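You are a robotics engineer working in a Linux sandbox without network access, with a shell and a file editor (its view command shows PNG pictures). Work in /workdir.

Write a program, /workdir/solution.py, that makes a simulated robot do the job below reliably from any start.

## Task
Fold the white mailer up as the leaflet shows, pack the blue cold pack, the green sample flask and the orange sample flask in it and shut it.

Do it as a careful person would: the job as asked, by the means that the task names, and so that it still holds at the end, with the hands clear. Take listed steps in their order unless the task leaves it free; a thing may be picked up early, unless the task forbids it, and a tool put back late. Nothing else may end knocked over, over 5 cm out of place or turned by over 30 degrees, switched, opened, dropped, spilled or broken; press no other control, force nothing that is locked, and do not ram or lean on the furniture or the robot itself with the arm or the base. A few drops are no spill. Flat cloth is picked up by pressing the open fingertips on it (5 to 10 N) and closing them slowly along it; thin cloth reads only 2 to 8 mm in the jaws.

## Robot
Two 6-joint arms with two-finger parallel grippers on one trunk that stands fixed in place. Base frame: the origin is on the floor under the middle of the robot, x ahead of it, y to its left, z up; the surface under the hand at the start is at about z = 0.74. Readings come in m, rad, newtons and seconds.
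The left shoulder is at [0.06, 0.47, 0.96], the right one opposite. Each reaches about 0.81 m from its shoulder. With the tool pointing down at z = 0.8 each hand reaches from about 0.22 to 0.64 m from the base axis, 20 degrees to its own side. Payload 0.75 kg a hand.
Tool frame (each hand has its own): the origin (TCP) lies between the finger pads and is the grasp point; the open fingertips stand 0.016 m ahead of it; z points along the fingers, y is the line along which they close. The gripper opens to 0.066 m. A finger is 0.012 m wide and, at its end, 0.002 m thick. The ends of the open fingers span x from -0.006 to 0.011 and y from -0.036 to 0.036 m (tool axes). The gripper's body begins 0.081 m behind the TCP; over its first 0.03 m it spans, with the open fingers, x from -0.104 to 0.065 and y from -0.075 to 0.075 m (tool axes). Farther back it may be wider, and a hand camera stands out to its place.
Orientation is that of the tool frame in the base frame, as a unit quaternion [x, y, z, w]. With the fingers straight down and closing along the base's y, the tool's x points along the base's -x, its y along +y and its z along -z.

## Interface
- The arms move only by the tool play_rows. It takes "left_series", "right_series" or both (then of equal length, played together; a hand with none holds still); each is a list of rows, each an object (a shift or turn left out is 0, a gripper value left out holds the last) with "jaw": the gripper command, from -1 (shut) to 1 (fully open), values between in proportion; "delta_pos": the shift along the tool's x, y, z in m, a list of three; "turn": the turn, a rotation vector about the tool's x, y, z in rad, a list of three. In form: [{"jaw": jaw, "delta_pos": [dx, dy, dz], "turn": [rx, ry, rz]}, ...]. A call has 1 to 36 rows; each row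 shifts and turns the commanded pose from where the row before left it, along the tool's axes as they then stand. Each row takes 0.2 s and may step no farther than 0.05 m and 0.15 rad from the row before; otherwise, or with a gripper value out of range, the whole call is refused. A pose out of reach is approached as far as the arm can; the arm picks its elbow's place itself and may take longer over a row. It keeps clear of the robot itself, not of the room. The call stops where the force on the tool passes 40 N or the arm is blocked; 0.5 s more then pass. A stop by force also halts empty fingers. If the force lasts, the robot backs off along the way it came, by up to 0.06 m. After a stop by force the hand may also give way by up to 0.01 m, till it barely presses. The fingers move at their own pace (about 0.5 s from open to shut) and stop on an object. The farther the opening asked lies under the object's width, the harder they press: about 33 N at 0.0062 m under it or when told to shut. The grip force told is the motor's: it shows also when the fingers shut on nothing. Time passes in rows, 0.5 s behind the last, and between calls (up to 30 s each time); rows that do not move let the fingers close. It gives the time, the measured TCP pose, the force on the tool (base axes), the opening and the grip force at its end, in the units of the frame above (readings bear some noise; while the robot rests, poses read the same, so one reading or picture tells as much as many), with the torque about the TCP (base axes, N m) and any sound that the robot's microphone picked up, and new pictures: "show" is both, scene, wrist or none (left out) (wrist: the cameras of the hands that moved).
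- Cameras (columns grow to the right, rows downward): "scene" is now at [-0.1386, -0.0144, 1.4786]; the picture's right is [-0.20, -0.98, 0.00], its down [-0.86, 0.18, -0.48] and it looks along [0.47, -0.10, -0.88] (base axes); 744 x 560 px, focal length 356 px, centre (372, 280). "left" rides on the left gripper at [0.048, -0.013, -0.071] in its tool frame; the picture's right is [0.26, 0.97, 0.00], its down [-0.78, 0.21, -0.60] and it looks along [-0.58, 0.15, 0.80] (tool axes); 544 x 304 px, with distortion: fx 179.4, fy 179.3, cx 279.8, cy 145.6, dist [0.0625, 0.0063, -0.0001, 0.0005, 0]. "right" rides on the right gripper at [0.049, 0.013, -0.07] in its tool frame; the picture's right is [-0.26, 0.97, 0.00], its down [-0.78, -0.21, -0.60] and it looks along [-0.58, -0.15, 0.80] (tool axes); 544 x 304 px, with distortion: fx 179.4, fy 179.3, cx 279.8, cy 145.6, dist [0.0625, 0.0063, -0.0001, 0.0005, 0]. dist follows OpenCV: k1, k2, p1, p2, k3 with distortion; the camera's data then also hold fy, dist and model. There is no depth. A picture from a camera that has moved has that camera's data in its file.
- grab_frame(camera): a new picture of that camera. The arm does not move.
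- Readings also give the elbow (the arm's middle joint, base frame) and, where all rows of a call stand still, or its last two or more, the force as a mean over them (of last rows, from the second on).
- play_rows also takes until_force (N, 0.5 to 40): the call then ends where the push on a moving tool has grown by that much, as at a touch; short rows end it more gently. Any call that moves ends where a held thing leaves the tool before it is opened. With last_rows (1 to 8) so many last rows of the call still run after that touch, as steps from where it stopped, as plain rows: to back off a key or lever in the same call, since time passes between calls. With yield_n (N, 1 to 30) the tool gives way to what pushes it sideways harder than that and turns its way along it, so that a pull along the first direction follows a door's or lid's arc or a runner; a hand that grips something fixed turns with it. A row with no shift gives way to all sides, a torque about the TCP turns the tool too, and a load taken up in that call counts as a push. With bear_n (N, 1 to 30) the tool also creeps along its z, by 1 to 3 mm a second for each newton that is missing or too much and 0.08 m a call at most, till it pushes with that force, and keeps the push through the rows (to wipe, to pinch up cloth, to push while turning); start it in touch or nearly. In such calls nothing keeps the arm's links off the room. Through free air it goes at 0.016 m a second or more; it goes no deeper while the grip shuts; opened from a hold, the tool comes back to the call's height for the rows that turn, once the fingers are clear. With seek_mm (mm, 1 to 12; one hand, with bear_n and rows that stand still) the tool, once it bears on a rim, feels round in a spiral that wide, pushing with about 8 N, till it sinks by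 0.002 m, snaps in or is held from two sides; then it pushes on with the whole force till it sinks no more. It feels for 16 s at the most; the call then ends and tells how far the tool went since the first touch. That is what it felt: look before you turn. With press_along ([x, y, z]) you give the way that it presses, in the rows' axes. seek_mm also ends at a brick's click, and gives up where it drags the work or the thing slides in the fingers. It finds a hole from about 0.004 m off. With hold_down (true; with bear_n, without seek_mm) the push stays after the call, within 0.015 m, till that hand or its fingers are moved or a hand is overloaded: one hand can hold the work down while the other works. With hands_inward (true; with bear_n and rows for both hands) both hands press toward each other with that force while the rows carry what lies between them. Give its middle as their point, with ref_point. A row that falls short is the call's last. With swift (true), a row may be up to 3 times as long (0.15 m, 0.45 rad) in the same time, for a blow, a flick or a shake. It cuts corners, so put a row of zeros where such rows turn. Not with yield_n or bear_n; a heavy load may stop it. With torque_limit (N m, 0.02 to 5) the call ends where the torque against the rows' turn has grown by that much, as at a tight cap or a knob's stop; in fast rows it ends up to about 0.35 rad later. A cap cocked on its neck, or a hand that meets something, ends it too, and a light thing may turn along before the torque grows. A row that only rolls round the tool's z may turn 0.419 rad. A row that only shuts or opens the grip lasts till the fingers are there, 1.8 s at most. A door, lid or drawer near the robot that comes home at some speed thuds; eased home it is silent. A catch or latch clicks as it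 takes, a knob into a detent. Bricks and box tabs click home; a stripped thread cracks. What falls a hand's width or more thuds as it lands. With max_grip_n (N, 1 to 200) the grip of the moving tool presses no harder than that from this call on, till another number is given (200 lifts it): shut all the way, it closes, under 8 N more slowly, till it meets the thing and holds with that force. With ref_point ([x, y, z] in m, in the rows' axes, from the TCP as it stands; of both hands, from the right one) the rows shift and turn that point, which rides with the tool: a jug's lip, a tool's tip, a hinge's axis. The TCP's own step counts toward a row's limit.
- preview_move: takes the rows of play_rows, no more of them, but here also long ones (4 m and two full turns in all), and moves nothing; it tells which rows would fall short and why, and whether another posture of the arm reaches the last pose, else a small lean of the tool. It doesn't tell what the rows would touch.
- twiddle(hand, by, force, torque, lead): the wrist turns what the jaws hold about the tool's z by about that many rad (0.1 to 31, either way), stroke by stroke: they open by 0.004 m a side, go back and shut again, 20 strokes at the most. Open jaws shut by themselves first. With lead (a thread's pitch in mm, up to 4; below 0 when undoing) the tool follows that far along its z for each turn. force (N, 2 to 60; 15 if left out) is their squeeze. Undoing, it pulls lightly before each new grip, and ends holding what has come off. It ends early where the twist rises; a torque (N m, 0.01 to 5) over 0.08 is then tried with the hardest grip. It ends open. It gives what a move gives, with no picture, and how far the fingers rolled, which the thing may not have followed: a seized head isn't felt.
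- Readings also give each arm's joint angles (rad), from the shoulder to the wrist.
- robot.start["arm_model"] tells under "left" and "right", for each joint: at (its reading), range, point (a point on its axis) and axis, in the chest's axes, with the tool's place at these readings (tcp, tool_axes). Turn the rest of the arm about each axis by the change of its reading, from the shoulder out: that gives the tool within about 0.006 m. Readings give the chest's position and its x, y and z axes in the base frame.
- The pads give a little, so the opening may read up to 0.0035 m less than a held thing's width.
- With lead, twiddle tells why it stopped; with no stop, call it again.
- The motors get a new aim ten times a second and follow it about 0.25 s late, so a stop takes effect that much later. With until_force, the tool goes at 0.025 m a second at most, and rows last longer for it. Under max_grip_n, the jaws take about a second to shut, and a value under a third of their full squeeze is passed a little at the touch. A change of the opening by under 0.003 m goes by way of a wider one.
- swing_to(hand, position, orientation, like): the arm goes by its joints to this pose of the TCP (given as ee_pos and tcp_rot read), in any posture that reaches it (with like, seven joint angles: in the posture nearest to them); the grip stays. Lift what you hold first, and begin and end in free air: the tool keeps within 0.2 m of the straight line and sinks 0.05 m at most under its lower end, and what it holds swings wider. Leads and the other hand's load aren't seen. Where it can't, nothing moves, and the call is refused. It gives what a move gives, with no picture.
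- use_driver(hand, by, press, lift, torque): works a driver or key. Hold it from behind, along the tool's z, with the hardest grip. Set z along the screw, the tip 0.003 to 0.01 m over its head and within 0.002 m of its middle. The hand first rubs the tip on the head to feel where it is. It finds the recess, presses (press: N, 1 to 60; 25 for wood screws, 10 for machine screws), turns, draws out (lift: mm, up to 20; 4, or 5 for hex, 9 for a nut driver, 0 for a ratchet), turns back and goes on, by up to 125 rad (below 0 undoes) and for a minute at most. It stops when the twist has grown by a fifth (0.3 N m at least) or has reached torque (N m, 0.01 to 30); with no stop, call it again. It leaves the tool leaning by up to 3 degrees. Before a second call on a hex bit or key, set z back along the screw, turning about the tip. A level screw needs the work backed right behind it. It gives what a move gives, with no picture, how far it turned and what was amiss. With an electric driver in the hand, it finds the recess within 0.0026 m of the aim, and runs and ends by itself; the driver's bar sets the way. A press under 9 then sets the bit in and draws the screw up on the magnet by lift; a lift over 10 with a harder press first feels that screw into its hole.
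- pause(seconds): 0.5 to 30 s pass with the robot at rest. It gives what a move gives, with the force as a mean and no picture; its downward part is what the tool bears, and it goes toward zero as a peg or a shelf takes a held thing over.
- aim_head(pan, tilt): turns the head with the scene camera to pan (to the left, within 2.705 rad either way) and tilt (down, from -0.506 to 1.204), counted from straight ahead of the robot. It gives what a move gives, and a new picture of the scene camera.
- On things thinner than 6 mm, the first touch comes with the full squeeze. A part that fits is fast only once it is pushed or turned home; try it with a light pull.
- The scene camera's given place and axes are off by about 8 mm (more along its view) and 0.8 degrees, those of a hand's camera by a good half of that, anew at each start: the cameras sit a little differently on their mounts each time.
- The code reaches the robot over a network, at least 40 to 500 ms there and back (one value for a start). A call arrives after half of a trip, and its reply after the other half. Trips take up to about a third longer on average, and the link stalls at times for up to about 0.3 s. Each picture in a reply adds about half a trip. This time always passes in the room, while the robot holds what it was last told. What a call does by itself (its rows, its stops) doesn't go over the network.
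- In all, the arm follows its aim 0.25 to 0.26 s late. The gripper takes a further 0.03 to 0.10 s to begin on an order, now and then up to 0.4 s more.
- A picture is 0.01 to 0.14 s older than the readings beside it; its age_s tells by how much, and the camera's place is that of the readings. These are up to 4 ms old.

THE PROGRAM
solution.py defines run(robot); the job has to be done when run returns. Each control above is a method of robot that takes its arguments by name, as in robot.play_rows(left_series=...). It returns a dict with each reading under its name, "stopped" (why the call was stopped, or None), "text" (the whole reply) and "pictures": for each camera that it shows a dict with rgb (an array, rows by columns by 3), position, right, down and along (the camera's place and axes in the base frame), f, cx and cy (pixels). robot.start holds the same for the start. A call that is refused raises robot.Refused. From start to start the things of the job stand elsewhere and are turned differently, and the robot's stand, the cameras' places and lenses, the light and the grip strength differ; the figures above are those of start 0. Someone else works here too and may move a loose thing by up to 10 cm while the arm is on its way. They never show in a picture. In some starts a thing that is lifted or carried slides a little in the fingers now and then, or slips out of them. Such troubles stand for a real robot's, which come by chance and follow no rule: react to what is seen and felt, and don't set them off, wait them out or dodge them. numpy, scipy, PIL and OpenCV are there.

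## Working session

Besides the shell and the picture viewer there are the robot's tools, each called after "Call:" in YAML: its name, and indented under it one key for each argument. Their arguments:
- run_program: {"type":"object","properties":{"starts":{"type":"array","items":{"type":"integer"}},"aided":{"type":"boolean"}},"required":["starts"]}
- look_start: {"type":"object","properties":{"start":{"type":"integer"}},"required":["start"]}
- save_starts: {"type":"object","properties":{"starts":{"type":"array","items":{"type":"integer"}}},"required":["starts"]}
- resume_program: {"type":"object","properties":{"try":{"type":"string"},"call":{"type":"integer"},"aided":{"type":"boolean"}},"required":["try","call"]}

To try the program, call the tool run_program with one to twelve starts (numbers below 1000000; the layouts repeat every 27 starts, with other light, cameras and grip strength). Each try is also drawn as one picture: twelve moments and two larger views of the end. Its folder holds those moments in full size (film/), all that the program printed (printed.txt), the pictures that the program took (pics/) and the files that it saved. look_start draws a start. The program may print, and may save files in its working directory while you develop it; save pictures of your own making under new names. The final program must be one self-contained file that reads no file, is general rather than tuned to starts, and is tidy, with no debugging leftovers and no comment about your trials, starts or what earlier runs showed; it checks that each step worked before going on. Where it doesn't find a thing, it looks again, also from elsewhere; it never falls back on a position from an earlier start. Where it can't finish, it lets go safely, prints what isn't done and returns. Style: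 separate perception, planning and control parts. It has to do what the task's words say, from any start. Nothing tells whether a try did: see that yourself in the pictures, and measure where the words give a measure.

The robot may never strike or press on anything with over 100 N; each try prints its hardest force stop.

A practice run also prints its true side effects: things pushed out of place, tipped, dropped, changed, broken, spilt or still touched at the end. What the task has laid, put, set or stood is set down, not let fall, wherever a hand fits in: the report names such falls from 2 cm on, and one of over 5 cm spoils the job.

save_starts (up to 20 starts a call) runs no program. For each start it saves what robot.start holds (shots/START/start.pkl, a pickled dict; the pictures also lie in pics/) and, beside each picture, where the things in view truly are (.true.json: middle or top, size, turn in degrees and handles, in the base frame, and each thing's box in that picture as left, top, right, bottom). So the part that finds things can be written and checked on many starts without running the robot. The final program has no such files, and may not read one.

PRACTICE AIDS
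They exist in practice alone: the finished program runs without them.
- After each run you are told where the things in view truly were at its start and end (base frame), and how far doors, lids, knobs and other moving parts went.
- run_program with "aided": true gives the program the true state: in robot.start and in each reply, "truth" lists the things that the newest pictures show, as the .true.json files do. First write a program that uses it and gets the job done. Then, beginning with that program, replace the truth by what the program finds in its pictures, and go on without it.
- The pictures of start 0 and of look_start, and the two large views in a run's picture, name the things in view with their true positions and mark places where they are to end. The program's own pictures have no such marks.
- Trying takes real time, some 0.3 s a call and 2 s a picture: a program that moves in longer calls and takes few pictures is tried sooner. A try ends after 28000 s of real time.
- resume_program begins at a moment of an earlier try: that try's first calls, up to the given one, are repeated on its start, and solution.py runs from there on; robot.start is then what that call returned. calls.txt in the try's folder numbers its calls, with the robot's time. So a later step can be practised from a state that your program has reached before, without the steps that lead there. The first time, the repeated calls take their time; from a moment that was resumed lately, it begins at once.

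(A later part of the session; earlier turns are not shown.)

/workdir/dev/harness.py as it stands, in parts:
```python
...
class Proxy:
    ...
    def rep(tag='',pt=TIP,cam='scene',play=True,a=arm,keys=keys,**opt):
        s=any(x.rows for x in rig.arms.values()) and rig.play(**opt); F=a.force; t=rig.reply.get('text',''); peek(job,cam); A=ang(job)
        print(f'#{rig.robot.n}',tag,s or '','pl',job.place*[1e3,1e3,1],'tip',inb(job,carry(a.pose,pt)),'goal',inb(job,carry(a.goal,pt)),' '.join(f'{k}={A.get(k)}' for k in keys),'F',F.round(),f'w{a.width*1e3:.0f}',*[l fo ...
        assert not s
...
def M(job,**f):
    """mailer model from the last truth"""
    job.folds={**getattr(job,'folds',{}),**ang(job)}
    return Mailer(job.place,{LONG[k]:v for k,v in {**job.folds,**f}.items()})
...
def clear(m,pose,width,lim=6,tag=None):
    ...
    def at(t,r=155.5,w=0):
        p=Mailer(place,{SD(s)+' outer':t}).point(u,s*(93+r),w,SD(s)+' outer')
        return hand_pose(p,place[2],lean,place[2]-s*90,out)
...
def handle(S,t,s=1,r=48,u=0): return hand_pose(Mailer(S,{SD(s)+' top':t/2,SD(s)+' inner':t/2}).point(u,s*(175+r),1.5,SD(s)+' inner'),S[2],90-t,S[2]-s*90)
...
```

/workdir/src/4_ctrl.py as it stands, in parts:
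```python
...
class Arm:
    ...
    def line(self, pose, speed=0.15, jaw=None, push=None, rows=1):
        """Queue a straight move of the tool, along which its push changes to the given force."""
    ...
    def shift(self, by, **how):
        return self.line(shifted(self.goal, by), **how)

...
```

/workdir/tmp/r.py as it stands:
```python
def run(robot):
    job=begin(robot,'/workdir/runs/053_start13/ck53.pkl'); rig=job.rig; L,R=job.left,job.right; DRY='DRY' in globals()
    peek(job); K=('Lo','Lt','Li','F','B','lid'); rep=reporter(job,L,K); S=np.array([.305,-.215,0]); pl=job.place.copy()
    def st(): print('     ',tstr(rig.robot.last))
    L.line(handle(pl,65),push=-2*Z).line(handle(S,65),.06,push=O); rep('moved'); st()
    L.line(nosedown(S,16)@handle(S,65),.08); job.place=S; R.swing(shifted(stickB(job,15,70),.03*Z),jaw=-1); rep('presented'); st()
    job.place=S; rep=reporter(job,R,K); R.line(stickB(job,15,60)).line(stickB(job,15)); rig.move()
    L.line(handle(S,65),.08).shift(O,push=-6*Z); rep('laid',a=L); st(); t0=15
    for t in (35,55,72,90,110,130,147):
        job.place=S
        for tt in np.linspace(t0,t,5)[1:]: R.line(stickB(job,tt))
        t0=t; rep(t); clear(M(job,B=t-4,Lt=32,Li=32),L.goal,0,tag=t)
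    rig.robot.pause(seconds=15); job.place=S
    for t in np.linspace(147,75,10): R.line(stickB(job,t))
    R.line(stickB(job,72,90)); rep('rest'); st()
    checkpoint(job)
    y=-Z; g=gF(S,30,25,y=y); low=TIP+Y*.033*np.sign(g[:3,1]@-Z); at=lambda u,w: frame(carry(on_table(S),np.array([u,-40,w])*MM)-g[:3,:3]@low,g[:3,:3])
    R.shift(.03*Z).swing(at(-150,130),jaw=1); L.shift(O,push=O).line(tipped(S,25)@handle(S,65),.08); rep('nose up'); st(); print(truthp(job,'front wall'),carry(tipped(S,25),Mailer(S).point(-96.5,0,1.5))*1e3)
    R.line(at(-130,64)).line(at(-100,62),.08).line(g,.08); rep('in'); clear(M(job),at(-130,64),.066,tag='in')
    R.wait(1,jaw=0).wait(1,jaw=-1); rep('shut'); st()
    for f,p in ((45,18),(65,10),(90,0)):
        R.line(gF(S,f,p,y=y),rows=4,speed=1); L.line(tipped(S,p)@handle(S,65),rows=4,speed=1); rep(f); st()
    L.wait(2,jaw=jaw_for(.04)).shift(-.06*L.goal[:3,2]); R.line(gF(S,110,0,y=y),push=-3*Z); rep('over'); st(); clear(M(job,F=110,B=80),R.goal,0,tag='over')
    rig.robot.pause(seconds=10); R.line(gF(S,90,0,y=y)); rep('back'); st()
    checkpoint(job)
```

```bash
cd /workdir; cat dev/harness.py; cat dev/mk.sh dev/l.sh; cat tmp/r_AB.py
```

```text
# ------------------------------------------------------------------ dev harness
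import sys, os, pickle, time
np.set_printoptions(precision=1, suppress=True, linewidth=220)
SHORT={'front wall':'F','back wall':'B','left front ear':'LFe','right front ear':'RFe','left back ear':'LBe','right back ear':'RBe','left outer wall':'Lo','left wall top':'Lt','left inner wall':'Li','right outer wall':'Ro','right wall top':'Rt','right inner wall':'Ri','lid':'lid','left lid wing':'Lw','right lid wing':'Rw','tuck flap':'flap'}
def tstr(r):
    T={t['name']:t for t in r.get('truth',[])}; s=''
    if 'white mailer' in T: m=T['white mailer']; s=f"base {m['centre']} yaw {wrap(m['yaw']+90):.0f} tilt {m['tilt']} |"
    for k,v in SHORT.items():
        t=T.get('white mailer '+k)
        if t and abs(t['now'])>=0.5: s+=f" {v}={t['now']:.0f}"
    return s
PIV={'left outer wall':(0,93),'right outer wall':(0,-93),'back wall':(59,0),'front wall':(-59,0)}
def tplace(r):
    T={t['name']:t for t in r.get('truth',[])}; m=T['white mailer']; A=[(0,0)]; B=[m['centre'][:2]]
    for k,v in PIV.items():
        if 'white mailer '+k in T: A.append(v); B.append(T['white mailer '+k]['pivot'][:2])
    A=np.array(A)*MM; B=np.array(B); a=A-A.mean(0); b=B-B.mean(0)
    yaw=np.degrees(np.arctan2((a[:,0]*b[:,1]-a[:,1]*b[:,0]).sum(),(a*b).sum())) if len(A)>2 else wrap(m['yaw']+90)
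    return np.r_[B.mean(0)-turn(Z,yaw)[:2,:2]@A.mean(0),yaw]
class Proxy:
    def __init__(s,robot,n=0): s._r=robot; s.start=robot.start; s.Refused=robot.Refused; s.n=n; s.job=None; s.last=robot.start; s.shots=[]; s.quiet=False
    def __getattr__(s,name):
        f=getattr(s._r,name)
        def call(**k):
            r=f(**k); s.n+=1; s.last=r
            if name=='preview_move': return r
            o=f"#{s.n} t{r.get('time_s',0):.0f} {name[:4]}"
            if s.job and name=='play_rows':
                for h,a in s.job.rig.arms.items():
                    if h+'_series' in k:
                        a.take(r); e=gap(a.goal,a.pose)
                        o+=f" {h[0].upper()}{len(k[h+'_series'])} tip {(a.tip-[0,0,TABLE])*1e3} err {(a.tip-carry(a.goal,TIP))*1e3} {np.degrees(np.linalg.norm(e[3:])):.1f}d F {a.force.round()} w {a.width*1e3:.1f}"+(f" je {((a.q-a.goal_q)*1e3).round().astype(int)} lag {((a.aim_q-a.q)*1e3).round().astype(int)}" if getattr(s,'jv',0) else '')
            if r.get('pictures'):
                o+=' '+','.join(r['pictures'])+' '+tstr(r)
                if s.job:
                    for a in s.job.rig.arms.values():
                        if 'time_s' in r: a.take(r)
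                    rig=s.job.rig
                    for c,p in r['pictures'].items():
                        rec=dict(n=s.n,cam=c,pic=p,pose=rig.scene_pose if c=='scene' else rig.arms[c].pose@rig.mounts[c],truth=r.get('truth'),arms={h:(a.pose,a.width,a.q) for h,a in rig.arms.items()},gauge=getattr(s.job,'gauge',None))
                        pickle.dump(rec,open(f'shot{s.n:03d}_{c}.pkl','wb'))
            if not s.quiet: print(o,r.get('stopped') or '',*[l for l in r['text'].split('\n') if any(w in l for w in ('sound','short','click','heard','thud'))],flush=True)
            return r
        return call
def begin(robot,ck=None):
    sys.stdout=open('log.txt','w')
    px=Proxy(robot)
    if ck is None: job=Job(px)
    else:
        d=pickle.load(open(ck,'rb')); px.n=d['n']; job=Job.__new__(Job); job.__dict__.update(d['job'])
        rig=job.rig=Rig.__new__(Rig); rig.__dict__.update(d['rig']); rig.robot=px; rig.arms={}
        for h in HANDS:
            a=rig.arms[h]=Arm.__new__(Arm); a.__dict__.update(d['arms'][h]); a.chain=Chain.__new__(Chain); a.chain.__dict__.update(d['chains'][h])
        for a in rig.arms.values():
            if not hasattr(a,'pushing_point'): a.pushing_point=TIP
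            if not hasattr(a,'torque'): a.torque=O
            if not hasattr(a,'lead'): a.lead=np.zeros(6); a.push=np.zeros(3); a.loaded_q=a.goal_q
        job.left,job.right=rig.arms['left'],rig.arms['right']; 'time_s' in robot.start and rig.take(robot.start)
    px.job=job; return job
def checkpoint(job,tag=''):
    rig=job.rig; n=rig.robot.n; plain=lambda o,*no:{k:v for k,v in o.__dict__.items() if k not in no}
    pickle.dump(dict(n=n,job=plain(job,'rig','left','right'),rig=plain(rig,'robot','arms','reply'),arms={h:plain(a,'chain') for h,a in rig.arms.items()},chains={h:plain(a.chain) for h,a in rig.arms.items()}),open(f'ck{n}.pkl','wb'))
    print('== checkpoint',n,tag,flush=True)
def peek(job,cam='scene'):
    """picture + truth; sets job.place from the truth"""
    v=job.rig.view(cam); r=job.rig.robot.last
    if any(t['name']=='white mailer' for t in r.get('truth',[])):
        if getattr(job,'gauge',None) is None: job.gauge=on_table(job.place)@inverse(on_table(tplace(r)))
        T=job.gauge@on_table(tplace(r)); job.place=np.r_[T[:2,3],np.degrees(np.arctan2(T[1,0],T[0,0]))]
    return v
def B(job,u,v,w=0): return carry(on_table(job.place),np.array([u,v,w])*MM)
def HP(job,u,v,w,heading=0,lean=0,toward=0,point=TIP): return hand_pose(B(job,u,v,w),heading+job.place[2],lean,toward+job.place[2],point)
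O=np.zeros(3)
def truetip(job,a):
    v=peek(job,a.hand); P,k,n=sight_on_blank(v,job.place,(10,6,4,3,3)); T=P@inverse(job.rig.mounts[a.hand])
    print('   seen tips',carry(inverse(on_table(job.place))@T,[TIP+Y*a.width/2,TIP-Y*a.width/2]).ravel()*1e3,'model',carry(inverse(on_table(job.place))@a.pose,[TIP+Y*a.width/2,TIP-Y*a.width/2]).ravel()*1e3,n)
def pol(t,r,h=59,s=1,off=0):
    """(u,w) of a point r from a hinge at u=s*h, folded by t, off mm outside the card's middle"""
    c,n=np.cos(np.radians(t)),np.sin(np.radians(t)); return s*(h+r*c+off*n),1.5+r*n-off*c
def ang(job):
    T={t['name']:t for t in job.rig.robot.last.get('truth',[])}
    return {v:T['white mailer '+k]['now'] for k,v in SHORT.items() if 'white mailer '+k in T}
def sync(job):
    r=job.rig.robot.last
    if any(t['name']=='white mailer' for t in r.get('truth',[])):
        T=job.gauge@on_table(tplace(r)); job.place=np.r_[T[:2,3],np.degrees(np.arctan2(T[1,0],T[0,0]))]
def inb(job,p): return carry(inverse(on_table(job.place)),p)*1e3
def chain(h,ls,angs):
    a=np.radians(np.cumsum(angs)); return np.array([h+np.dot(ls,np.cos(a)),1.5+np.dot(ls,np.sin(a))])
def pad(arm,side): return TIP+side*Y*arm.width/2
def reporter(job,arm,keys,other=None):
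    rig=job.rig; rig.robot.quiet=True
    def rep(tag='',pt=TIP,cam='scene',play=True,a=arm,keys=keys,**opt):
        s=any(x.rows for x in rig.arms.values()) and rig.play(**opt); F=a.force; t=rig.reply.get('text',''); peek(job,cam); A=ang(job)
        print(f'#{rig.robot.n}',tag,s or '','pl',job.place*[1e3,1e3,1],'tip',inb(job,carry(a.pose,pt)),'goal',inb(job,carry(a.goal,pt)),' '.join(f'{k}={A.get(k)}' for k in keys),'F',F.round(),f'w{a.width*1e3:.0f}',*[l for l in t.split('\n') if any(w in l for w in ('sound','short','click','heard','thud'))],flush=True)
        assert not s
    return rep
def rolled(job,u,v,w,heading,lu,lv,point=TIP):
    """fingers lean by lu toward -u, then by lv toward +v"""
    Rm=turn(Z,job.place[2])@turn(X,lv)@turn(Y,lu)@turn(Z,heading)@DOWN
    return frame(B(job,u,v,w)-Rm@point,Rm)

def hold(job,arm,u,v,heading,lean,toward,P=15):
    arm.swing(HP(job,u,v,60,heading,lean,toward),jaw=1).line(HP(job,u,v,15,heading,lean,toward)).line(HP(job,u,v,3,heading,lean,toward),.05).shift(O,push=-P*Z,rows=2)
def unhold(arm,h=.08): arm.shift(O,push=O).shift(h*Z)
def press(job,arm,P,tol=3,n=4):
    for _ in range(n):
        if abs(arm.force[2]-P)<tol and not arm.rows: break
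        if not arm.rows: arm.shift(O,push=arm.push-Z*np.clip(.85*(P-arm.force[2]),-12,12))
        assert not job.rig.play()
def tips(job,arm,tag=''):
    y=Y*max(arm.width,0)/2
    print(' ',tag,'tips',inb(job,carry(arm.pose,TIP+y)),inb(job,carry(arm.pose,TIP-y)),'goal w',inb(job,carry(arm.goal,[TIP+y,TIP-y]))[:,2],'F',arm.force.round(),'T',(np.array(job.rig.reply[arm.hand+'_wrist_torque'])*100).round(),'push',arm.push.round(),f'w{arm.width*1e3:.1f}',flush=True)
def pry(job,arm,key,u,v,inward,width,heading,P,C,angles,look=True):
    rig=job.rig; d=turn(Z,inward)@X; side=np.sign((turn(Z,heading)@Y)@d); far=TIP-side*Y*.033; near=TIP+side*Y*.033
    at=lambda s,w,lean: HP(job,u+s*d[0],v+s*d[1],w,heading,lean,inward,far)
    arm.swing(at(-5,40,5),jaw=1).line(at(-5,6,5)); rig.move(within=.002)
    arm.pushing_point=far
    arm.line(at(-5,0,5),.04); press(job,arm,8,3); floor=carry(arm.pose,far)[2]
    arm.line(at(4,0,5),.04); rig.play()
    lag=(carry(arm.pose,far)-carry(arm.goal,far))*[1,1,0]
    D=turn(Z,job.place[2])@d; axis=np.cross(Z,D)
    arm.line(about(carry(arm.goal,far)+lag,axis,2.4)@shifted(arm.goal,lag*.7+(floor-TABLE+.0005)*Z)); arm.pushing_point=near*.8+far*.2; arm.shift(O,push=-P*Z*.8,rows=2)
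    for _ in range(4):
        press(job,arm,P,4); hf=carry(arm.pose,far)[2]-floor; hn=carry(arm.pose,near)[2]-floor
        if hf<.0002 and hn<.0028: break
        arm.line(about(carry(arm.goal,TIP),axis,np.degrees((max(hn-.0024,0)-max(hf,0))/.066))@arm.goal)
    arm.wait(2,jaw=-1); rig.play(max_grip_n=C); tips(job,arm,f'closed, floor {(floor-TABLE)*1e3:.1f}'); arm.pushing_point=near
    base=arm.goal; hinge=carry(base,far)+D*width*MM+1*MM*Z; t0=0; t=0
    for t in angles if arm.width>.05 else ():
        more=arm.push-Z*np.clip(.8*(P-arm.force[2]),-10,10)
        for tt in np.linspace(t0,t,int(abs(t-t0)/6)+2)[1:]: arm.line(about(hinge,axis,tt)@base,push=more)
        s=rig.play(); t0=t; look and peek(job,arm.hand if look=='hand' else 'scene'); a=ang(job).get(key,np.nan); r=np.radians(a)
        h=(carry(arm.pose,TIP-side*Y*arm.width/2)[2]-floor)*1e3
        print(f'    t={t} {key}={a} slip {(h-(width*np.sin(r)+1.5-1.5*np.cos(r)))/np.cos(r):.2f} w {arm.width*1e3:.1f} F {arm.force.round()} hand {np.degrees(np.arcsin((arm.pose[:3,1]*-side)[2])):.1f} near {inb(job,carry(arm.pose,TIP+side*Y*arm.width/2))} pl {job.place*[1e3,1e3,1]} push {arm.push[2]:.0f} g {rig.reply[arm.hand+"_gripper_force"]}',s or '',flush=True)
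        if arm.width<.05 or s: break
    ok=arm.width>.05
    arm.wait(1,jaw=1).shift(-.006*(turn(axis,t)@D)).shift(O,push=O).shift(.03*Z); arm.pushing_point=TIP
    arm.line(shifted(about(hinge,axis,min(t,20))@base,.08*Z)); rig.play(max_grip_n=200); peek(job); print(f'#{rig.robot.n} pried',job.place*[1e3,1e3,1],tstr(rig.robot.last),flush=True)
    return ok

LONG={'F':'front','B':'back','LFe':'left front ear','RFe':'right front ear','LBe':'left back ear','RBe':'right back ear','Lo':'left outer','Lt':'left top','Li':'left inner','Ro':'right outer','Rt':'right top','Ri':'right inner','lid':'lid','Lw':'left wing','Rw':'right wing','flap':'flap'}
def M(job,**f):
    """mailer model from the last truth"""
    job.folds={**getattr(job,'folds',{}),**ang(job)}
    return Mailer(job.place,{LONG[k]:v for k,v in {**job.folds,**f}.items()})
def _box(x,y,d,st=6):
    g=[np.linspace(a,b,int((b-a)/st)+2) for a,b in (x,y,d)]; P=np.stack(np.meshgrid(*g,indexing='ij'),-1).reshape(-1,3)
    P=P[((P==P.min(0))|(P==P.max(0))).any(1)]; return np.c_[P[:,:2],17-P[:,2]]*MM
def _finger():
    P=[]
    for d in np.arange(0,90,3.):
        h=min(5+22*d/67,27); c=4*max(0,1-d/67); t=min(2.4+25.6*d/62,28)
        P.append(_box((c-h,c+h),(0,t),(d,d+.01),4))
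    return np.vstack(P)
_F=_finger(); _BODY={'rail':_box((-23,23),(-75,75),(89,117)),'cube':_box((40,63),(-25,25),(87,107)),'mount':_box((-120,-23),(-25,25),(107,152)),'wrist':_box((-32,32),(-32,32),(117,240),8)}
def cloud(pose,width):
    f=_F+Y*max(width,0)/2
    return {k:carry(pose,p) for k,p in {'f+':f,'f-':f*[1,-1,1],**_BODY}.items()}
def clear(m,pose,width,lim=6,tag=None):
    out=[]
    for part,p in cloud(pose,width).items():
        h=(p[:,2].min()-TABLE)*1e3
        if h<(lim if part[0]=='f' else 25): out.append(f'{part}/table {h:.0f}')
        pl=np.maximum(p[:,0]-.167,p[:,2]-.83).min()*1e3
        if pl<15: out.append(f'{part}/PLATE {pl:.0f}')
        if p[:,1].min()<-.57: out.append(f'{part}/WALL {p[:,1].min():.3f}')
        for name in PANELS:
            d=m.distance(name,p).min()*1e3
            if d<lim: out.append(f'{part}/{name} {d:.0f}')
    if tag is not None: print('   clear',tag,'; '.join(out))
    return out
def on_panel(m,panel,u,v,w,z,y,point=TIP):
    """tool pose with its point at (u,v,w) of a panel, tool z and y given in the panel's flat axes"""
    z=unit(z); y=unit(np.array(y)-z*np.dot(y,z)); Rm=np.stack([np.cross(y,z),y,z],1)
    return m.pose(panel)@frame(np.array([u,v,w])*MM-Rm@point,Rm)

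def SD(s): return 'left' if s>0 else 'right'
def bent(job,s,t,o=0): return Mailer(job.place,{SD(s)+' top':t/2,SD(s)+' inner':t/2,SD(s)+' outer':o})
def scoop(job,a,s,rep,P=8,t=42,r=48):
    out=TIP+s*Y*.033; pl=job.place.copy(); T=on_table(pl); V=T[:3,1]*s; rig=job.rig
    at=lambda v,w,lean: hand_pose(carry(T,np.array([0,s*v,w])*MM),pl[2],lean,pl[2]-s*90,out)
    g=hand_pose(Mailer(pl,{SD(s)+' top':t/2,SD(s)+' inner':t/2}).point(0,s*(175+r),1.5,SD(s)+' inner'),pl[2],90-t,pl[2]-s*90)
    a.line(at(257,6,28)); rig.move(within=.003); a.pushing_point=out
    a.line(at(257,0,28),.04).shift(O,push=-4*Z); press(job,a,P,2.5); floor=(carry(a.pose,out)[2]-TABLE)*1e3
    a.line(at(246,floor,28),.04,push=a.push-V*3); rep('at edge',out)
    a.line(at(243,12,36),.04,push=-V*2); rep('up',out)
    a.line(g,.04,push=-V*1); rep('in',out); a.pushing_point=TIP
    a.wait(1,jaw=0).wait(1,jaw=-1).shift(O,push=O); rep('shut',max_grip_n=200)
    return g
def pinch(job,a,m,panel,u,v,z,y,depth=45,width=.04,swing=True):
    g=on_panel(m,panel,u,v,1.5,z,y); pre=shifted(g,-depth*MM*g[:3,2])
    (a.swing if swing else a.line)(pre,jaw=jaw_for(width)); a.line(g,.1); job.rig.move(within=.004); a.wait(2,jaw=-1); assert not job.rig.play(max_grip_n=200)
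    return g
def stickB(job,t,back=0,rr=None):
    a=np.radians(np.interp(t,(20,60,90,120,150),(-10,10,30,50,70))); r=np.interp(t,(60,120),(225,160)); v=np.interp(t,(60,120),(-50,-30))
    m=Mailer(job.place,{'back':t}); z=np.array([0,np.cos(a),np.sin(a)]); P=m.pose('back')
    return on_panel(m,'back',59+r,v-back,-8,z,P[:3,:3].T@-(on_table(job.place)[:3,0]))

def edge_h(job,s):
    A=ang(job); k=SD(s)[0].upper(); m=Mailer(job.place,{SD(s)+' outer':A.get(k+'o',0),SD(s)+' top':A.get(k+'t',0),SD(s)+' inner':A.get(k+'i',0)})
    return (m.point(0,s*248.5,0,SD(s)+' inner')[2]-TABLE)*1e3
def flick(job,a,s,C,angles,rep,lean=10,P=9,deg=4,u=0,first=True):
    rig=job.rig; out=TIP+s*Y*.033; D=-s*on_table(job.place)[:3,1]; place=job.place.copy()
    def at(t,r=155.5,w=0):
        p=Mailer(place,{SD(s)+' outer':t}).point(u,s*(93+r),w,SD(s)+' outer')
        return hand_pose(p,place[2],lean,place[2]-s*90,out)
    if first: a.swing(at(0,162,40),jaw=1)
    a.line(at(0,162,6)); rig.move(within=.003); a.pushing_point=out
    a.line(at(0,162,0),.04).shift(O,push=-4*Z); press(job,a,P,2.5); floor=carry(a.pose,out)[2]-TABLE
    a.line(at(0,155.5,floor*1e3),.04,push=a.push+D*(C+2)); rep('at edge',out); t0=0
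    for t in angles:
        for tt in np.linspace(t0,t,int(abs(t-t0)/deg)+2)[1:]:
            a.line(at(tt,155.5,floor*1e3),push=turn(np.cross(D,Z),-tt)@D*C)
        t0=t; rep(t,out); print('      depth',edge_h(job,s)-(carry(a.pose,out)[2]-TABLE-floor)*1e3)
    a.line(at(t,158,floor*1e3),push=O,rows=3).line(at(t,166,floor*1e3),.05); rep('off',out); print('      gap',edge_h(job,s))
def cs(d): return np.cos(np.radians(d)),np.sin(np.radians(d))
def tipped(place,deg): return about(carry(on_table(place),[.059,0,0]),on_table(place)[:3,1],deg)
def truthp(job,name): return [t['centre'] for t in job.rig.robot.last.get('truth',[]) if name in t['name']]
def noseup(S,p,lift=0): return on_table(S)@frame([-.05*p/45,0,lift])@about(np.array([.3165,0,0]),Y,p)
def gF(S,f,p,v=-35,a=0,r=42):
    c,n=cs(a); return noseup(S,p)@inverse(on_table(S))@on_panel(Mailer(S,{'front':f}),'front',-59-r,v,1.5,(c,n,0),-Z)
def handle(S,t,s=1,r=48,u=0): return hand_pose(Mailer(S,{SD(s)+' top':t/2,SD(s)+' inner':t/2}).point(u,s*(175+r),1.5,SD(s)+' inner'),S[2],90-t,S[2]-s*90)
def nosedown(S,deg): return about(carry(on_table(S),[-.134,0,0]),on_table(S)[:3,1],-deg)
def gF(S,f,p,v=-40,a=0,r=42,y=Z):
    c,n=cs(a); return tipped(S,p)@on_panel(Mailer(S,{'front':f}),'front',-59-r,v,1.5,(c,n,0),y)
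cat src/[0-9]_*.py dev/harness.py - > solution.py
[ "$1" = n ] || python3 dev/dry.py
cat $(ls -d /workdir/runs/* | tail -1)/log.txt
def run(robot):
    job=begin(robot,'/workdir/runs/014_start13/ck25.pkl'); rig=job.rig; L,R=job.left,job.right; DRY='DRY' in globals()
    peek(job); rep=reporter(job,L,('Lo','Lt','Li'))
    hold(job,R,0,-20,90,0,0); press(job,R,17); rep('held',a=R)
    flick(job,L,1,5,(8,2),rep)
    g=scoop(job,L,1,rep); unhold(R); rep('free',cam='left'); peek(job); g=L.pose
    checkpoint(job)
    rel=inverse(on_table(job.place))@g; goal=np.array([.30,-.225,0]); T=on_table(goal)
    L.shift(.01*Z).line(shifted(T@rel,.01*Z)).line(T@rel); rep('moved'); print(tstr(rig.robot.last))
    L.line(T@about(np.array([-.134,0,0]),Y,-16)@rel,.08); rep('presented'); print(tstr(rig.robot.last),[t['centre'] for t in rig.robot.last.get('truth',[]) if 'flap' in t['name']])
    job.place=goal; rep=reporter(job,R,('B','lid','flap','Lo'))
    R.swing(shifted(stickB(job,15,70),.03*Z),jaw=-1).line(stickB(job,15,60)).line(stickB(job,15)); rig.move()
    L.line(T@about(np.array([-.134,0,0]),Y,-8)@rel,.08).wait(2,jaw=jaw_for(.04)); L.shift(-.05*L.goal[:3,2]); rep('laid'); print(tstr(rig.robot.last))
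    job.place=goal; L.swing(HP(job,0,158,100,90,34,-90),jaw=1).line(HP(job,0,158,40,90,36,-90)).line(HP(job,0,158,3,90,36,-90),.08).shift(O,push=-15*Z); press(job,L,18); rep('held',a=L); t0=15; print(tstr(rig.robot.last))
    for t in (35,55,72,90,110,130,145,155):
        for tt in np.linspace(t0,t,5)[1:]: R.line(stickB(job,tt))
        t0=t; rep(t); clear(M(job,B=t-4),L.goal,.066,tag=t)
    for t in np.linspace(155,70,10): R.line(stickB(job,t))
    rep('rest')
    for t in np.linspace(70,155,10): R.line(stickB(job,t))
    rep('again'); rig.robot.pause(seconds=10)
    for t in np.linspace(155,70,10): R.line(stickB(job,t))
    rep('rest after dwell')
    checkpoint(job)
```

```bash
cd /workdir; cat src/2_percept.py; cat dev/dry.py dev/off.py
```

```text
# ----------------------------------------------------------------------------------------
# Perception
# ----------------------------------------------------------------------------------------

def told_pose(picture):
    axes = np.stack([picture["right"], picture["down"], picture["along"]], 1)
    return frame(picture["position"], Rotation.from_matrix(axes).as_matrix())


class View:
    """A picture together with the pose of the camera that took it."""

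    def __init__(self, picture, pose):
        self.picture, self.pose = picture, pose
        self.rgb = picture["rgb"].astype(np.float32)
        self.pale = cv2.GaussianBlur(self.rgb.min(2), (0, 0), 0.7)

    def project(self, points, pose=None):
        picture = self.picture
        seen = carry(inverse(self.pose if pose is None else pose), points)
        depth = np.maximum(seen[..., 2], 1e-3)
        x, y = seen[..., 0] / depth, seen[..., 1] / depth
        k1, k2, p1, p2 = picture.get("dist", np.zeros(5))[:4]
        r2 = np.minimum(x * x + y * y, 9)
        gain = 1 + k1 * r2 + k2 * r2 * r2
        column = x * gain + 2 * p1 * x * y + p2 * (r2 + 2 * x * x)
        row = y * gain + p1 * (r2 + 2 * y * y) + 2 * p2 * x * y
        return np.stack([picture["cx"] + picture["f"] * column - 0.5,
                         picture["cy"] + picture.get("fy", picture["f"]) * row - 0.5], -1)

    def from_above(self, xs, ys, height):
        """The picture laid on a level plane, with rows along xs and columns along ys."""
        grid = np.stack(np.meshgrid(xs, ys, [height], indexing="ij"), -1)[:, :, 0]
        pixels = self.project(grid).astype(np.float32)
        return cv2.remap(self.rgb, pixels[..., 0], pixels[..., 1], cv2.INTER_LINEAR)


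def sample(image, pixels):
    return ndimage.map_coordinates(image, [pixels[..., 1], pixels[..., 0]], order=1, cval=np.nan)


def best_offsets(strength, offsets, reach):
    """Per row of edge strengths, the offset of the best edge near the middle and its strength."""
    best = np.clip(np.argmax(strength * np.exp(-0.5 * (offsets / reach) ** 2), 1), 1, len(offsets) - 2)
    before, at, after = (strength[np.arange(len(best)), best + i] for i in (-1, 0, 1))
    bend = before - 2 * at + after
    fine = np.clip(0.5 * (before - after) / np.where(bend < 0, bend, -np.inf), -1, 1)
    return offsets[best] + fine * (offsets[1] - offsets[0]), at


def fit_edges(project, state, spread, measure, reaches):
    """Fit a state so that the points project(state) fall on edges, in searches that narrow.

    measure(state, reach) gives the edges' pixels, their normals and which of them were found.
    Returns the state, what the edges tell about it (an inverse covariance) and how many fit.
    """
    prior, start = np.diag(1 / np.square(spread)), state
    for reach in reaches:
        edges, normals, found = measure(state, reach)
        scale = max(0.5, reach / 5)
        for _ in range(3):
            pixels = project(state)
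            miss = ((edges - pixels) * normals).sum(1)
            slopes = np.stack([((project(state + step) - pixels) * normals).sum(1) / step.sum()
                               for step in np.diag(spread) * 1e-3], 1)
            weight = found / (scale ** 2 + miss ** 2) / 4
            knowledge = slopes.T @ (weight[:, None] * slopes)
            state = state + np.linalg.solve(knowledge + prior, slopes.T @ (weight * miss) - prior @ (state - start))
    return state, knowledge, int((found & (abs(miss) < 1)).sum())


def image_normals(view, points, tangents, outward, pose=None):
    """The pixels of points on edges, and the edges' normals in the picture on the outward side."""
    pixels = view.project(points, pose)
    along = unit(view.project(points + MM * tangents, pose) - pixels + 1e-9)
    normals = np.stack([along[:, 1], -along[:, 0]], 1)
    side = ((view.project(points + MM * outward, pose) - pixels) * normals).sum(1)
    return pixels, normals * np.where(side < 0, -1, 1)[:, None]


# The corners of a finger in the tool's frame, with y counted from its pad.
FINGER_OUTLINE = [((0.0174, 0.0205, -0.025), (0.0088, 0.0024, 0.017), 14, X),
                  ((0.0088, 0.0001, 0.017), (-0.0009, 0.0001, 0.0169), 6, Z),
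                  ((-0.0009, 0.0001, 0.0169), (-0.0194, 0.0052, -0.035), 14, -X)]
OPENING = 0.066


def find_mount(picture, told):
    """A hand camera's true pose in the tool's frame, from where it sees the open fingers."""
    points, tangents, signs = [], [], []
    for side in (1, -1):
        for start, end, count, _ in FINGER_OUTLINE:
            start, end = (np.add(corner, OPENING / 2 * Y) * [1, side, 1] for corner in (start, end))
            shares = np.linspace(0.08, 0.94, count) if count > 6 else np.linspace(0.2, 0.8, count)
            points += [start + share * (end - start) for share in shares]
            tangents += [unit(end - start)] * count
            signs += [side] * count
    points, tangents, signs = np.array(points), np.array(tangents), np.array(signs)
    view = View(picture, told)

    def outline(step):
        pixels = view.project(points, nudged(told, step))
        along = unit(view.project(points + MM * tangents, nudged(told, step)) - pixels)
        return pixels, np.stack([-along[:, 1], along[:, 0]], 1) * signs[:, None]

    def measure(step, reach):
        pixels, normals = outline(step)
        offsets = np.arange(-reach - 1, reach + 1.1, 0.5)
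        line = sample(sharp, pixels[:, None] + offsets[:, None] * normals[:, None])
        offset, strength = best_offsets(np.nan_to_num(line[:, 4:] - line[:, :-4]), offsets[2:-2], np.inf)
        return pixels + offset[:, None] * normals, normals, strength > 15

    sharp = cv2.GaussianBlur(view.rgb[..., 1], (0, 0), 0.7)
    soft = np.log(cv2.GaussianBlur(view.rgb[..., 1], (0, 0), 1.5) + 15)
    steps = np.arange(-0.016, 0.0161, 0.0016)
    shifts = np.stack(np.meshgrid(steps, steps, steps), -1).reshape(-1, 3)
    pixels, normals = view.project(points - shifts[:, None]), outline(np.zeros(6))[1]
    contrast = np.nan_to_num(sample(soft, pixels + 3 * normals) - sample(soft, pixels - 3 * normals))
    score = np.minimum(contrast, 0.5).mean(1) - np.square(shifts / 0.087).sum(1)
    step = np.r_[shifts[np.argmax(score)], 0, 0, 0]
    step = fit_edges(lambda step: view.project(points, nudged(told, step)), step,
                     [0.01] * 3 + [0.01] * 3, measure, (6, 4, 3, 2))[0]
    return nudged(told, step)


def spot_blank(view):
    """The flat blank's rough place (x, y, yaw) and how well it matches, from a view of the table."""
    cell = 4 * MM
    xs, ys = np.arange(-0.2, 0.9, cell), np.arange(-0.8, 0.6, cell)
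    top = view.from_above(xs, ys, TABLE + CARD)
    pale, bright = top.min(2), top.max(2)
    work = np.ix_((xs > 0.22) & (xs < 0.64), abs(ys + 0.15) < 0.4)
    white = np.percentile(pale[work], 90)
    card = (pale > 0.68 * white) & (pale > 0.75 * bright)
    evidence = np.where(card, 1, np.where(bright > 0.4 * white, -1, 0)).astype(np.float32)
    half, best = 88, (-np.inf, None)
    for yaw in range(-60, 61, 3):
        corners = flat_polygon() @ turn(Z, yaw)[:2, :2].T / cell + half
        inside = cv2.fillPoly(np.zeros((2 * half + 1,) * 2, np.float32), [np.int32(corners[:, ::-1].round())], 1)
        pattern = 2 * inside - cv2.dilate(inside, np.ones((13, 13)))
        score = cv2.matchTemplate(evidence, pattern, cv2.TM_CCORR) / abs(pattern).sum()
        row, column = np.unravel_index(score.argmax(), score.shape)
        if score[row, column] > best[0]:
            best = score[row, column], np.array([xs[row + half], ys[column + half], yaw])
    return best[1], best[0]


def sight_on_blank(view, place, reaches):
    """The camera's pose as the flat blank's outline shows it: pose, inverse covariance, edge count."""
    points, outward = flat_edges()
    points, outward = carry(on_table(place), points), outward @ turn(Z, place[2]).T
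    white, bright = np.percentile(view.pale, 97), view.rgb.max(2)

    def measure(step, reach):
        pixels, normals = image_normals(view, points, np.cross(outward, Z), outward, nudged(view.pose, step))
        offsets = np.arange(-reach - 3, reach + 3.1, 0.5)
        lines = pixels[:, None] + offsets[:, None] * normals[:, None]
        pale = sample(view.pale, lines)
        card_on_table = (pale[:, :-12] > 0.55 * white) & (sample(bright, lines)[:, 12:] > 0.36 * white)
        drop = np.nan_to_num((pale[:, 4:-8] - pale[:, 8:-4]) * card_on_table)
        offset, strength = best_offsets(drop, offsets[6:-6], reach)
        return pixels + offset[:, None] * normals, normals, strength > 0.1 * white

    step, knowledge, count = fit_edges(lambda step: view.project(points, nudged(view.pose, step)), np.zeros(6),
                                       [0.008] * 3 + [0.05] * 3, measure, reaches)
    return nudged(view.pose, step), knowledge, count


class Survey:
    """Finds both arms' errors, the scene camera's pose and the blank's place from sights on the blank."""

    def __init__(self, chains, mounts, scene_pose, place):
        self.chains, self.mounts, self.told_scene, self.first_place = chains, mounts, scene_pose, place
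        self.place, self.scene_pose, self.sights = place, scene_pose, []
        arm = Chain.ERROR_SPREAD
        self.spread = np.r_[0.05, 0.05, 10, [0.008] * 3, [0.014] * 3, arm, arm]
        self.state = np.zeros(len(self.spread))

    def add(self, camera, q, pose, knowledge):
        """Take in a camera's pose that was sighted with the blank at its present estimate."""
        play = np.zeros(6) if camera == "scene" else np.square([0.9 * MM] * 3 + [0.004] * 3)
        covariance = np.linalg.inv(knowledge + np.eye(6)) + np.diag(play)
        weights = np.linalg.cholesky(np.linalg.inv(covariance)).T
        self.sights.append((camera, q, inverse(on_table(self.place)) @ pose, weights))
        self.state = optimize.least_squares(self.misses, self.state, loss="soft_l1", f_scale=2).x
        self.place, self.scene_pose, errors = self._unpack(self.state)
        for hand in HANDS:
            self.chains[hand].error = errors[hand]

    def _unpack(self, state):
        values = state * self.spread
        errors = dict(zip(HANDS, np.split(values[9:], 2)))
        return self.first_place + values[:3], nudged(self.told_scene, values[3:9]), errors

    def misses(self, state):
        place, scene_pose, errors = self._unpack(state)
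        misses = [state]
        for camera, q, relative, weights in self.sights:
            pose = scene_pose
            if camera != "scene":
                pose = self.chains[camera].true_pose(q, errors[camera]) @ self.mounts[camera]
            misses.append(weights @ gap(on_table(place) @ relative, pose))
        return np.concatenate(misses)
"""kinematic dry run of solution.py from a checkpoint: catches errors and unreachable poses"""
import sys,os,traceback,pickle,re,numpy as np
os.makedirs('/workdir/tmp/dry',exist_ok=True); os.chdir('/workdir/tmp/dry')
src=open('/workdir/solution.py').read(); G={'__name__':'sol','DRY':True}; exec(compile(src,'solution.py','exec'),G)
out=sys.stdout
class Fake:
    class Refused(Exception): pass
    def __init__(s): s.start={}; s.q=None; s.t=0; s.w={'left':.066,'right':.066}; s.pics=pickle.load(open('/workdir/shots/13/start.pkl','rb'))['pictures']
    def reply(s,pics=()):
        r={'time_s':s.t,'stopped':None,'text':'','pictures':{c:s.pics[c] for c in pics}}
        for h,a in s.job.rig.arms.items():
            P=a.chain.read_pose(a.goal_q); q=np.zeros(7); q[[0,1,3,4,5,6]]=a.goal_q
            r.update({h+'_gripper_force':0,h+'_ee_pos':P[:3,3],h+'_tcp_rot':G['Rotation'].from_matrix(P[:3,:3]).as_quat(),h+'_joint angles':q,h+'_ft_force':-a.push,h+'_wrist_torque':[0,0,0],h+'_grip_width':s.w[h]})
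        return r
    def play_rows(s,**k):
        for h in ('left','right'):
            for r in k.get(h+'_series',[]):
                if 'jaw' in r: s.w[h]=.06 if k.get('max_grip_n',200)<20 else (r['jaw']+1)*.033
        s.t+=.2*len(k.get('left_series') or k['right_series'])+.7; return s.reply()
    def pause(s,seconds): s.t+=seconds; return s.reply()
    def grab_frame(s,camera): return {'pictures':{camera:s.pics[camera]},'text':''}
f=Fake(); b=G['begin']
def begin(robot,ck=None):
    f.job=b(robot,ck); return f.job
G['begin']=begin
try: G['run'](f); print('dry ok, sim s',round(f.t),file=out)
except Exception: print(''.join(traceback.format_exc().splitlines(True)[-7:]),file=out)
"""offline access to the code with a checkpoint's calibration"""
import sys,pickle,numpy as np,glob
src=''.join(open(f).read() for f in sorted(glob.glob('/workdir/src/[0-9]_*.py')))+open('/workdir/dev/harness.py').read()
exec(compile(src,'all','exec'),globals())
d=pickle.load(open('/workdir/runs/053_start13/ck85.pkl','rb')); CH={}
for h in HANDS: CH[h]=Chain.__new__(Chain); CH[h].__dict__.update(d['chains'][h])
def sols(h,pose):
    c=CH[h]; out=[]; reach=pose[:3,3]-.2*pose[:3,2]-c.shoulder; hd=np.arctan2(reach[1],reach[0])*c.axes[0][2]
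    for r4 in (-1.5,0,1.5):
        for p in (-1,1):
            for r6 in (-2,0,2):
                q,m=c.joints(pose,np.array([hd,.4,1.3,r4,p,r6]))
                if m<.001 and q[2]>0 and not any(abs(q-o).max()<.05 for o in out): out.append(q)
    return out
```

View /workdir/start0/pics/000_scene.png

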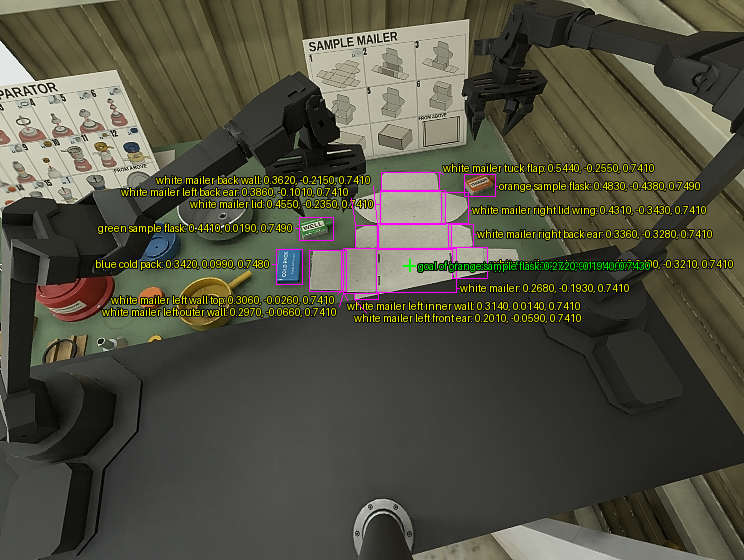

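```bash
cd /workdir; python3 - <<'E'
s=open('tmp/r.py').read()
s=s.replace("    y=-Z; g=gF","    S=S+[.04,0,0]; L.shift(O,push=O).line(handle(S,65),.08)\n    y=-Z; g=gF")
s=s.replace("rep('in'); clear(M(job),at(-130,64)","rep('in'); job.place=S; clear(M(job),at(-130,64)")
open('tmp/r.py','w').write(s)
E
sh dev/mk.sh < tmp/r.py; grep clear tmp/dry/log.txt
```

```text
dry ok, sim s 66
   clear 35 f+/left inner -1; f-/left inner -1
   clear 55 f+/left inner -1; f-/left inner -1
   clear 72 f+/left inner -1; f-/left inner -1
   clear 90 f+/left inner -1; f-/left inner -1
   clear 110 f+/left inner -1; f-/left inner -1
   clear 130 f+/left inner -1; f-/left inner -1
   clear 147 f+/left inner -1; f-/left inner -1
   clear in f+/PLATE 2
   clear over f+/front -1; f-/front -1
```

```bash
cd /workdir; sed -i 's/S=S+\[.04,0,0\]/S=S+[.05,0,0]/; s/at(-130,64)/at(-127,66)/g; s/at(-150,130)/at(-135,130)/' tmp/r.py; sh dev/mk.sh < tmp/r.py; grep 'clear in' tmp/dry/log.txt
```

```text
dry ok, sim s 66
   clear in f+/PLATE 8
```

Call:
resume_program:
  try: "053_start13"
  call: 53
  aided: true

```text
start 13: the program ran to its end; ended at 163 s after 42 calls; force stops 0; side effects: sample box front is still touched; sample box right front ear is still touched; sample box flap is still touched; picture: runs/056_start13/film.png
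truly, at the start (base frame, m): white mailer middle [0.295, -0.243, 0.741], turned -92.0 degrees; blue cold pack middle [0.355, 0.093, 0.748], turned 11.0 degrees; white mailer inside top [0.299, -0.243, 0.743], turned -92.0 degrees; green sample flask middle [0.508, -0.024, 0.749], turned -65.0 degrees; orange sample flask middle [0.545, -0.453, 0.749], turned -124.0 degrees; white mailer right back ear middle [0.386, -0.362, 0.741], turned to 0.0 degrees (shut 90.0, open 0.0); white mailer right lid wing middle [0.482, -0.359, 0.741], turned to 0.0 degrees (shut 90.0, open 0.0); white mailer left inner wall middle [0.303, -0.031, 0.741], turned to 0.0 degrees (shut 90.0, open 0.0); white mailer left wall top middle [0.301, -0.071, 0.741], turned to 0.0 degrees (shut 90.0, open 0.0); white mailer left outer wall middle [0.3, -0.112, 0.741], turned to -0.0 degrees (shut 90.0, open 0.0); white mailer right wall top middle [0.289, -0.414, 0.741], turned to 0.0 degrees (shut 90.0, open 0.0); white mailer right outer wall middle [0.291, -0.374, 0.741], turned to -0.0 degrees (shut 90.0, open 0.0); white mailer right inner wall middle [0.288, -0.455, 0.741], turned to 0.0 degrees (shut 90.0, open 0.0); white mailer back wall middle [0.392, -0.246, 0.741], turned to -0.0 degrees (shut 90.0, open 0.0); white mailer lid middle [0.487, -0.249, 0.741], turned to -0.0 degrees (shut 90.0, open 0.0); white mailer left front ear middle [0.204, -0.123, 0.741], turned to -0.0 degrees (shut 90.0, open 0.0)
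truly, at the end (base frame, m): white mailer middle [0.351, -0.168, 0.744], turned -89.0 degrees; blue cold pack middle [0.355, 0.093, 0.748], turned 11.0 degrees; white mailer inside top [0.355, -0.168, 0.745], turned -89.0 degrees; green sample flask middle [0.509, -0.02, 0.749], turned -63.0 degrees; orange sample flask middle [0.539, -0.388, 0.749], turned -124.0 degrees; white mailer right front ear middle [0.292, -0.285, 0.78], turned to -0.3 degrees (shut 90.0, open 0.0); white mailer right lid wing middle [0.348, -0.278, 0.79], turned to 1.2 degrees (shut 90.0, open 0.0); white mailer tuck flap middle [0.293, -0.169, 0.8], turned to -113.9 degrees (shut 90.0, open 0.0); white mailer front wall middle [0.291, -0.169, 0.782], turned to 86.7 degrees (shut 90.0, open 0.0); white mailer right outer wall middle [0.353, -0.299, 0.743], turned to 1.0 degrees (shut 90.0, open 0.0); white mailer left inner wall middle [0.349, 0.038, 0.767], turned to 34.6 degrees (shut 90.0, open 0.0); white mailer left lid wing middle [0.345, -0.058, 0.793], turned to 0.0 degrees (shut 90.0, open 0.0); white mailer lid middle [0.346, -0.168, 0.791], turned to 106.2 degrees (shut 90.0, open 0.0); white mailer left wall top middle [0.349, 0.004, 0.746], turned to -0.4 degrees (shut 90.0, open 0.0); white mailer left back ear middle [0.403, -0.051, 0.78], turned to -1.3 degrees (shut 90.0, open 0.0); white mailer right wall top middle [0.354, -0.34, 0.743], turned to -0.0 degrees (shut 90.0, open 0.0)
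truly, parts that move: white mailer right back ear turns from 90 (shut) to 0 (open) degrees: 0 at the start, -3.9 to 0 on the way, -0.7 at the end; white mailer right lid wing turns from 90 (shut) to 0 (open) degrees: 0 at the start, -0.3 to 1.3 on the way, 1.2 at the end; white mailer left inner wall turns from 90 (shut) to 0 (open) degrees: 0 at the start, 0 to 59.6 on the way, 34.6 at the end; white mailer left wall top turns from 90 (shut) to 0 (open) degrees: 0 at the start, -0.4 to 14.2 on the way, -0.4 at the end; white mailer left outer wall turns from 90 (shut) to 0 (open) degrees: -0 at the start, -0 to 8.6 on the way, 0.5 at the end; white mailer right wall top turns from 90 (shut) to 0 (open) degrees: 0 at the start, -0.1 to 0 on the way, -0 at the end; white mailer right outer wall turns from 90 (shut) to 0 (open) degrees: -0 at the start, -0.6 to 1.5 on the way, 1 at the end; white mailer right inner wall turns from 90 (shut) to 0 (open) degrees: 0 at the start, 0 to 0 on the way, 0 at the end
```

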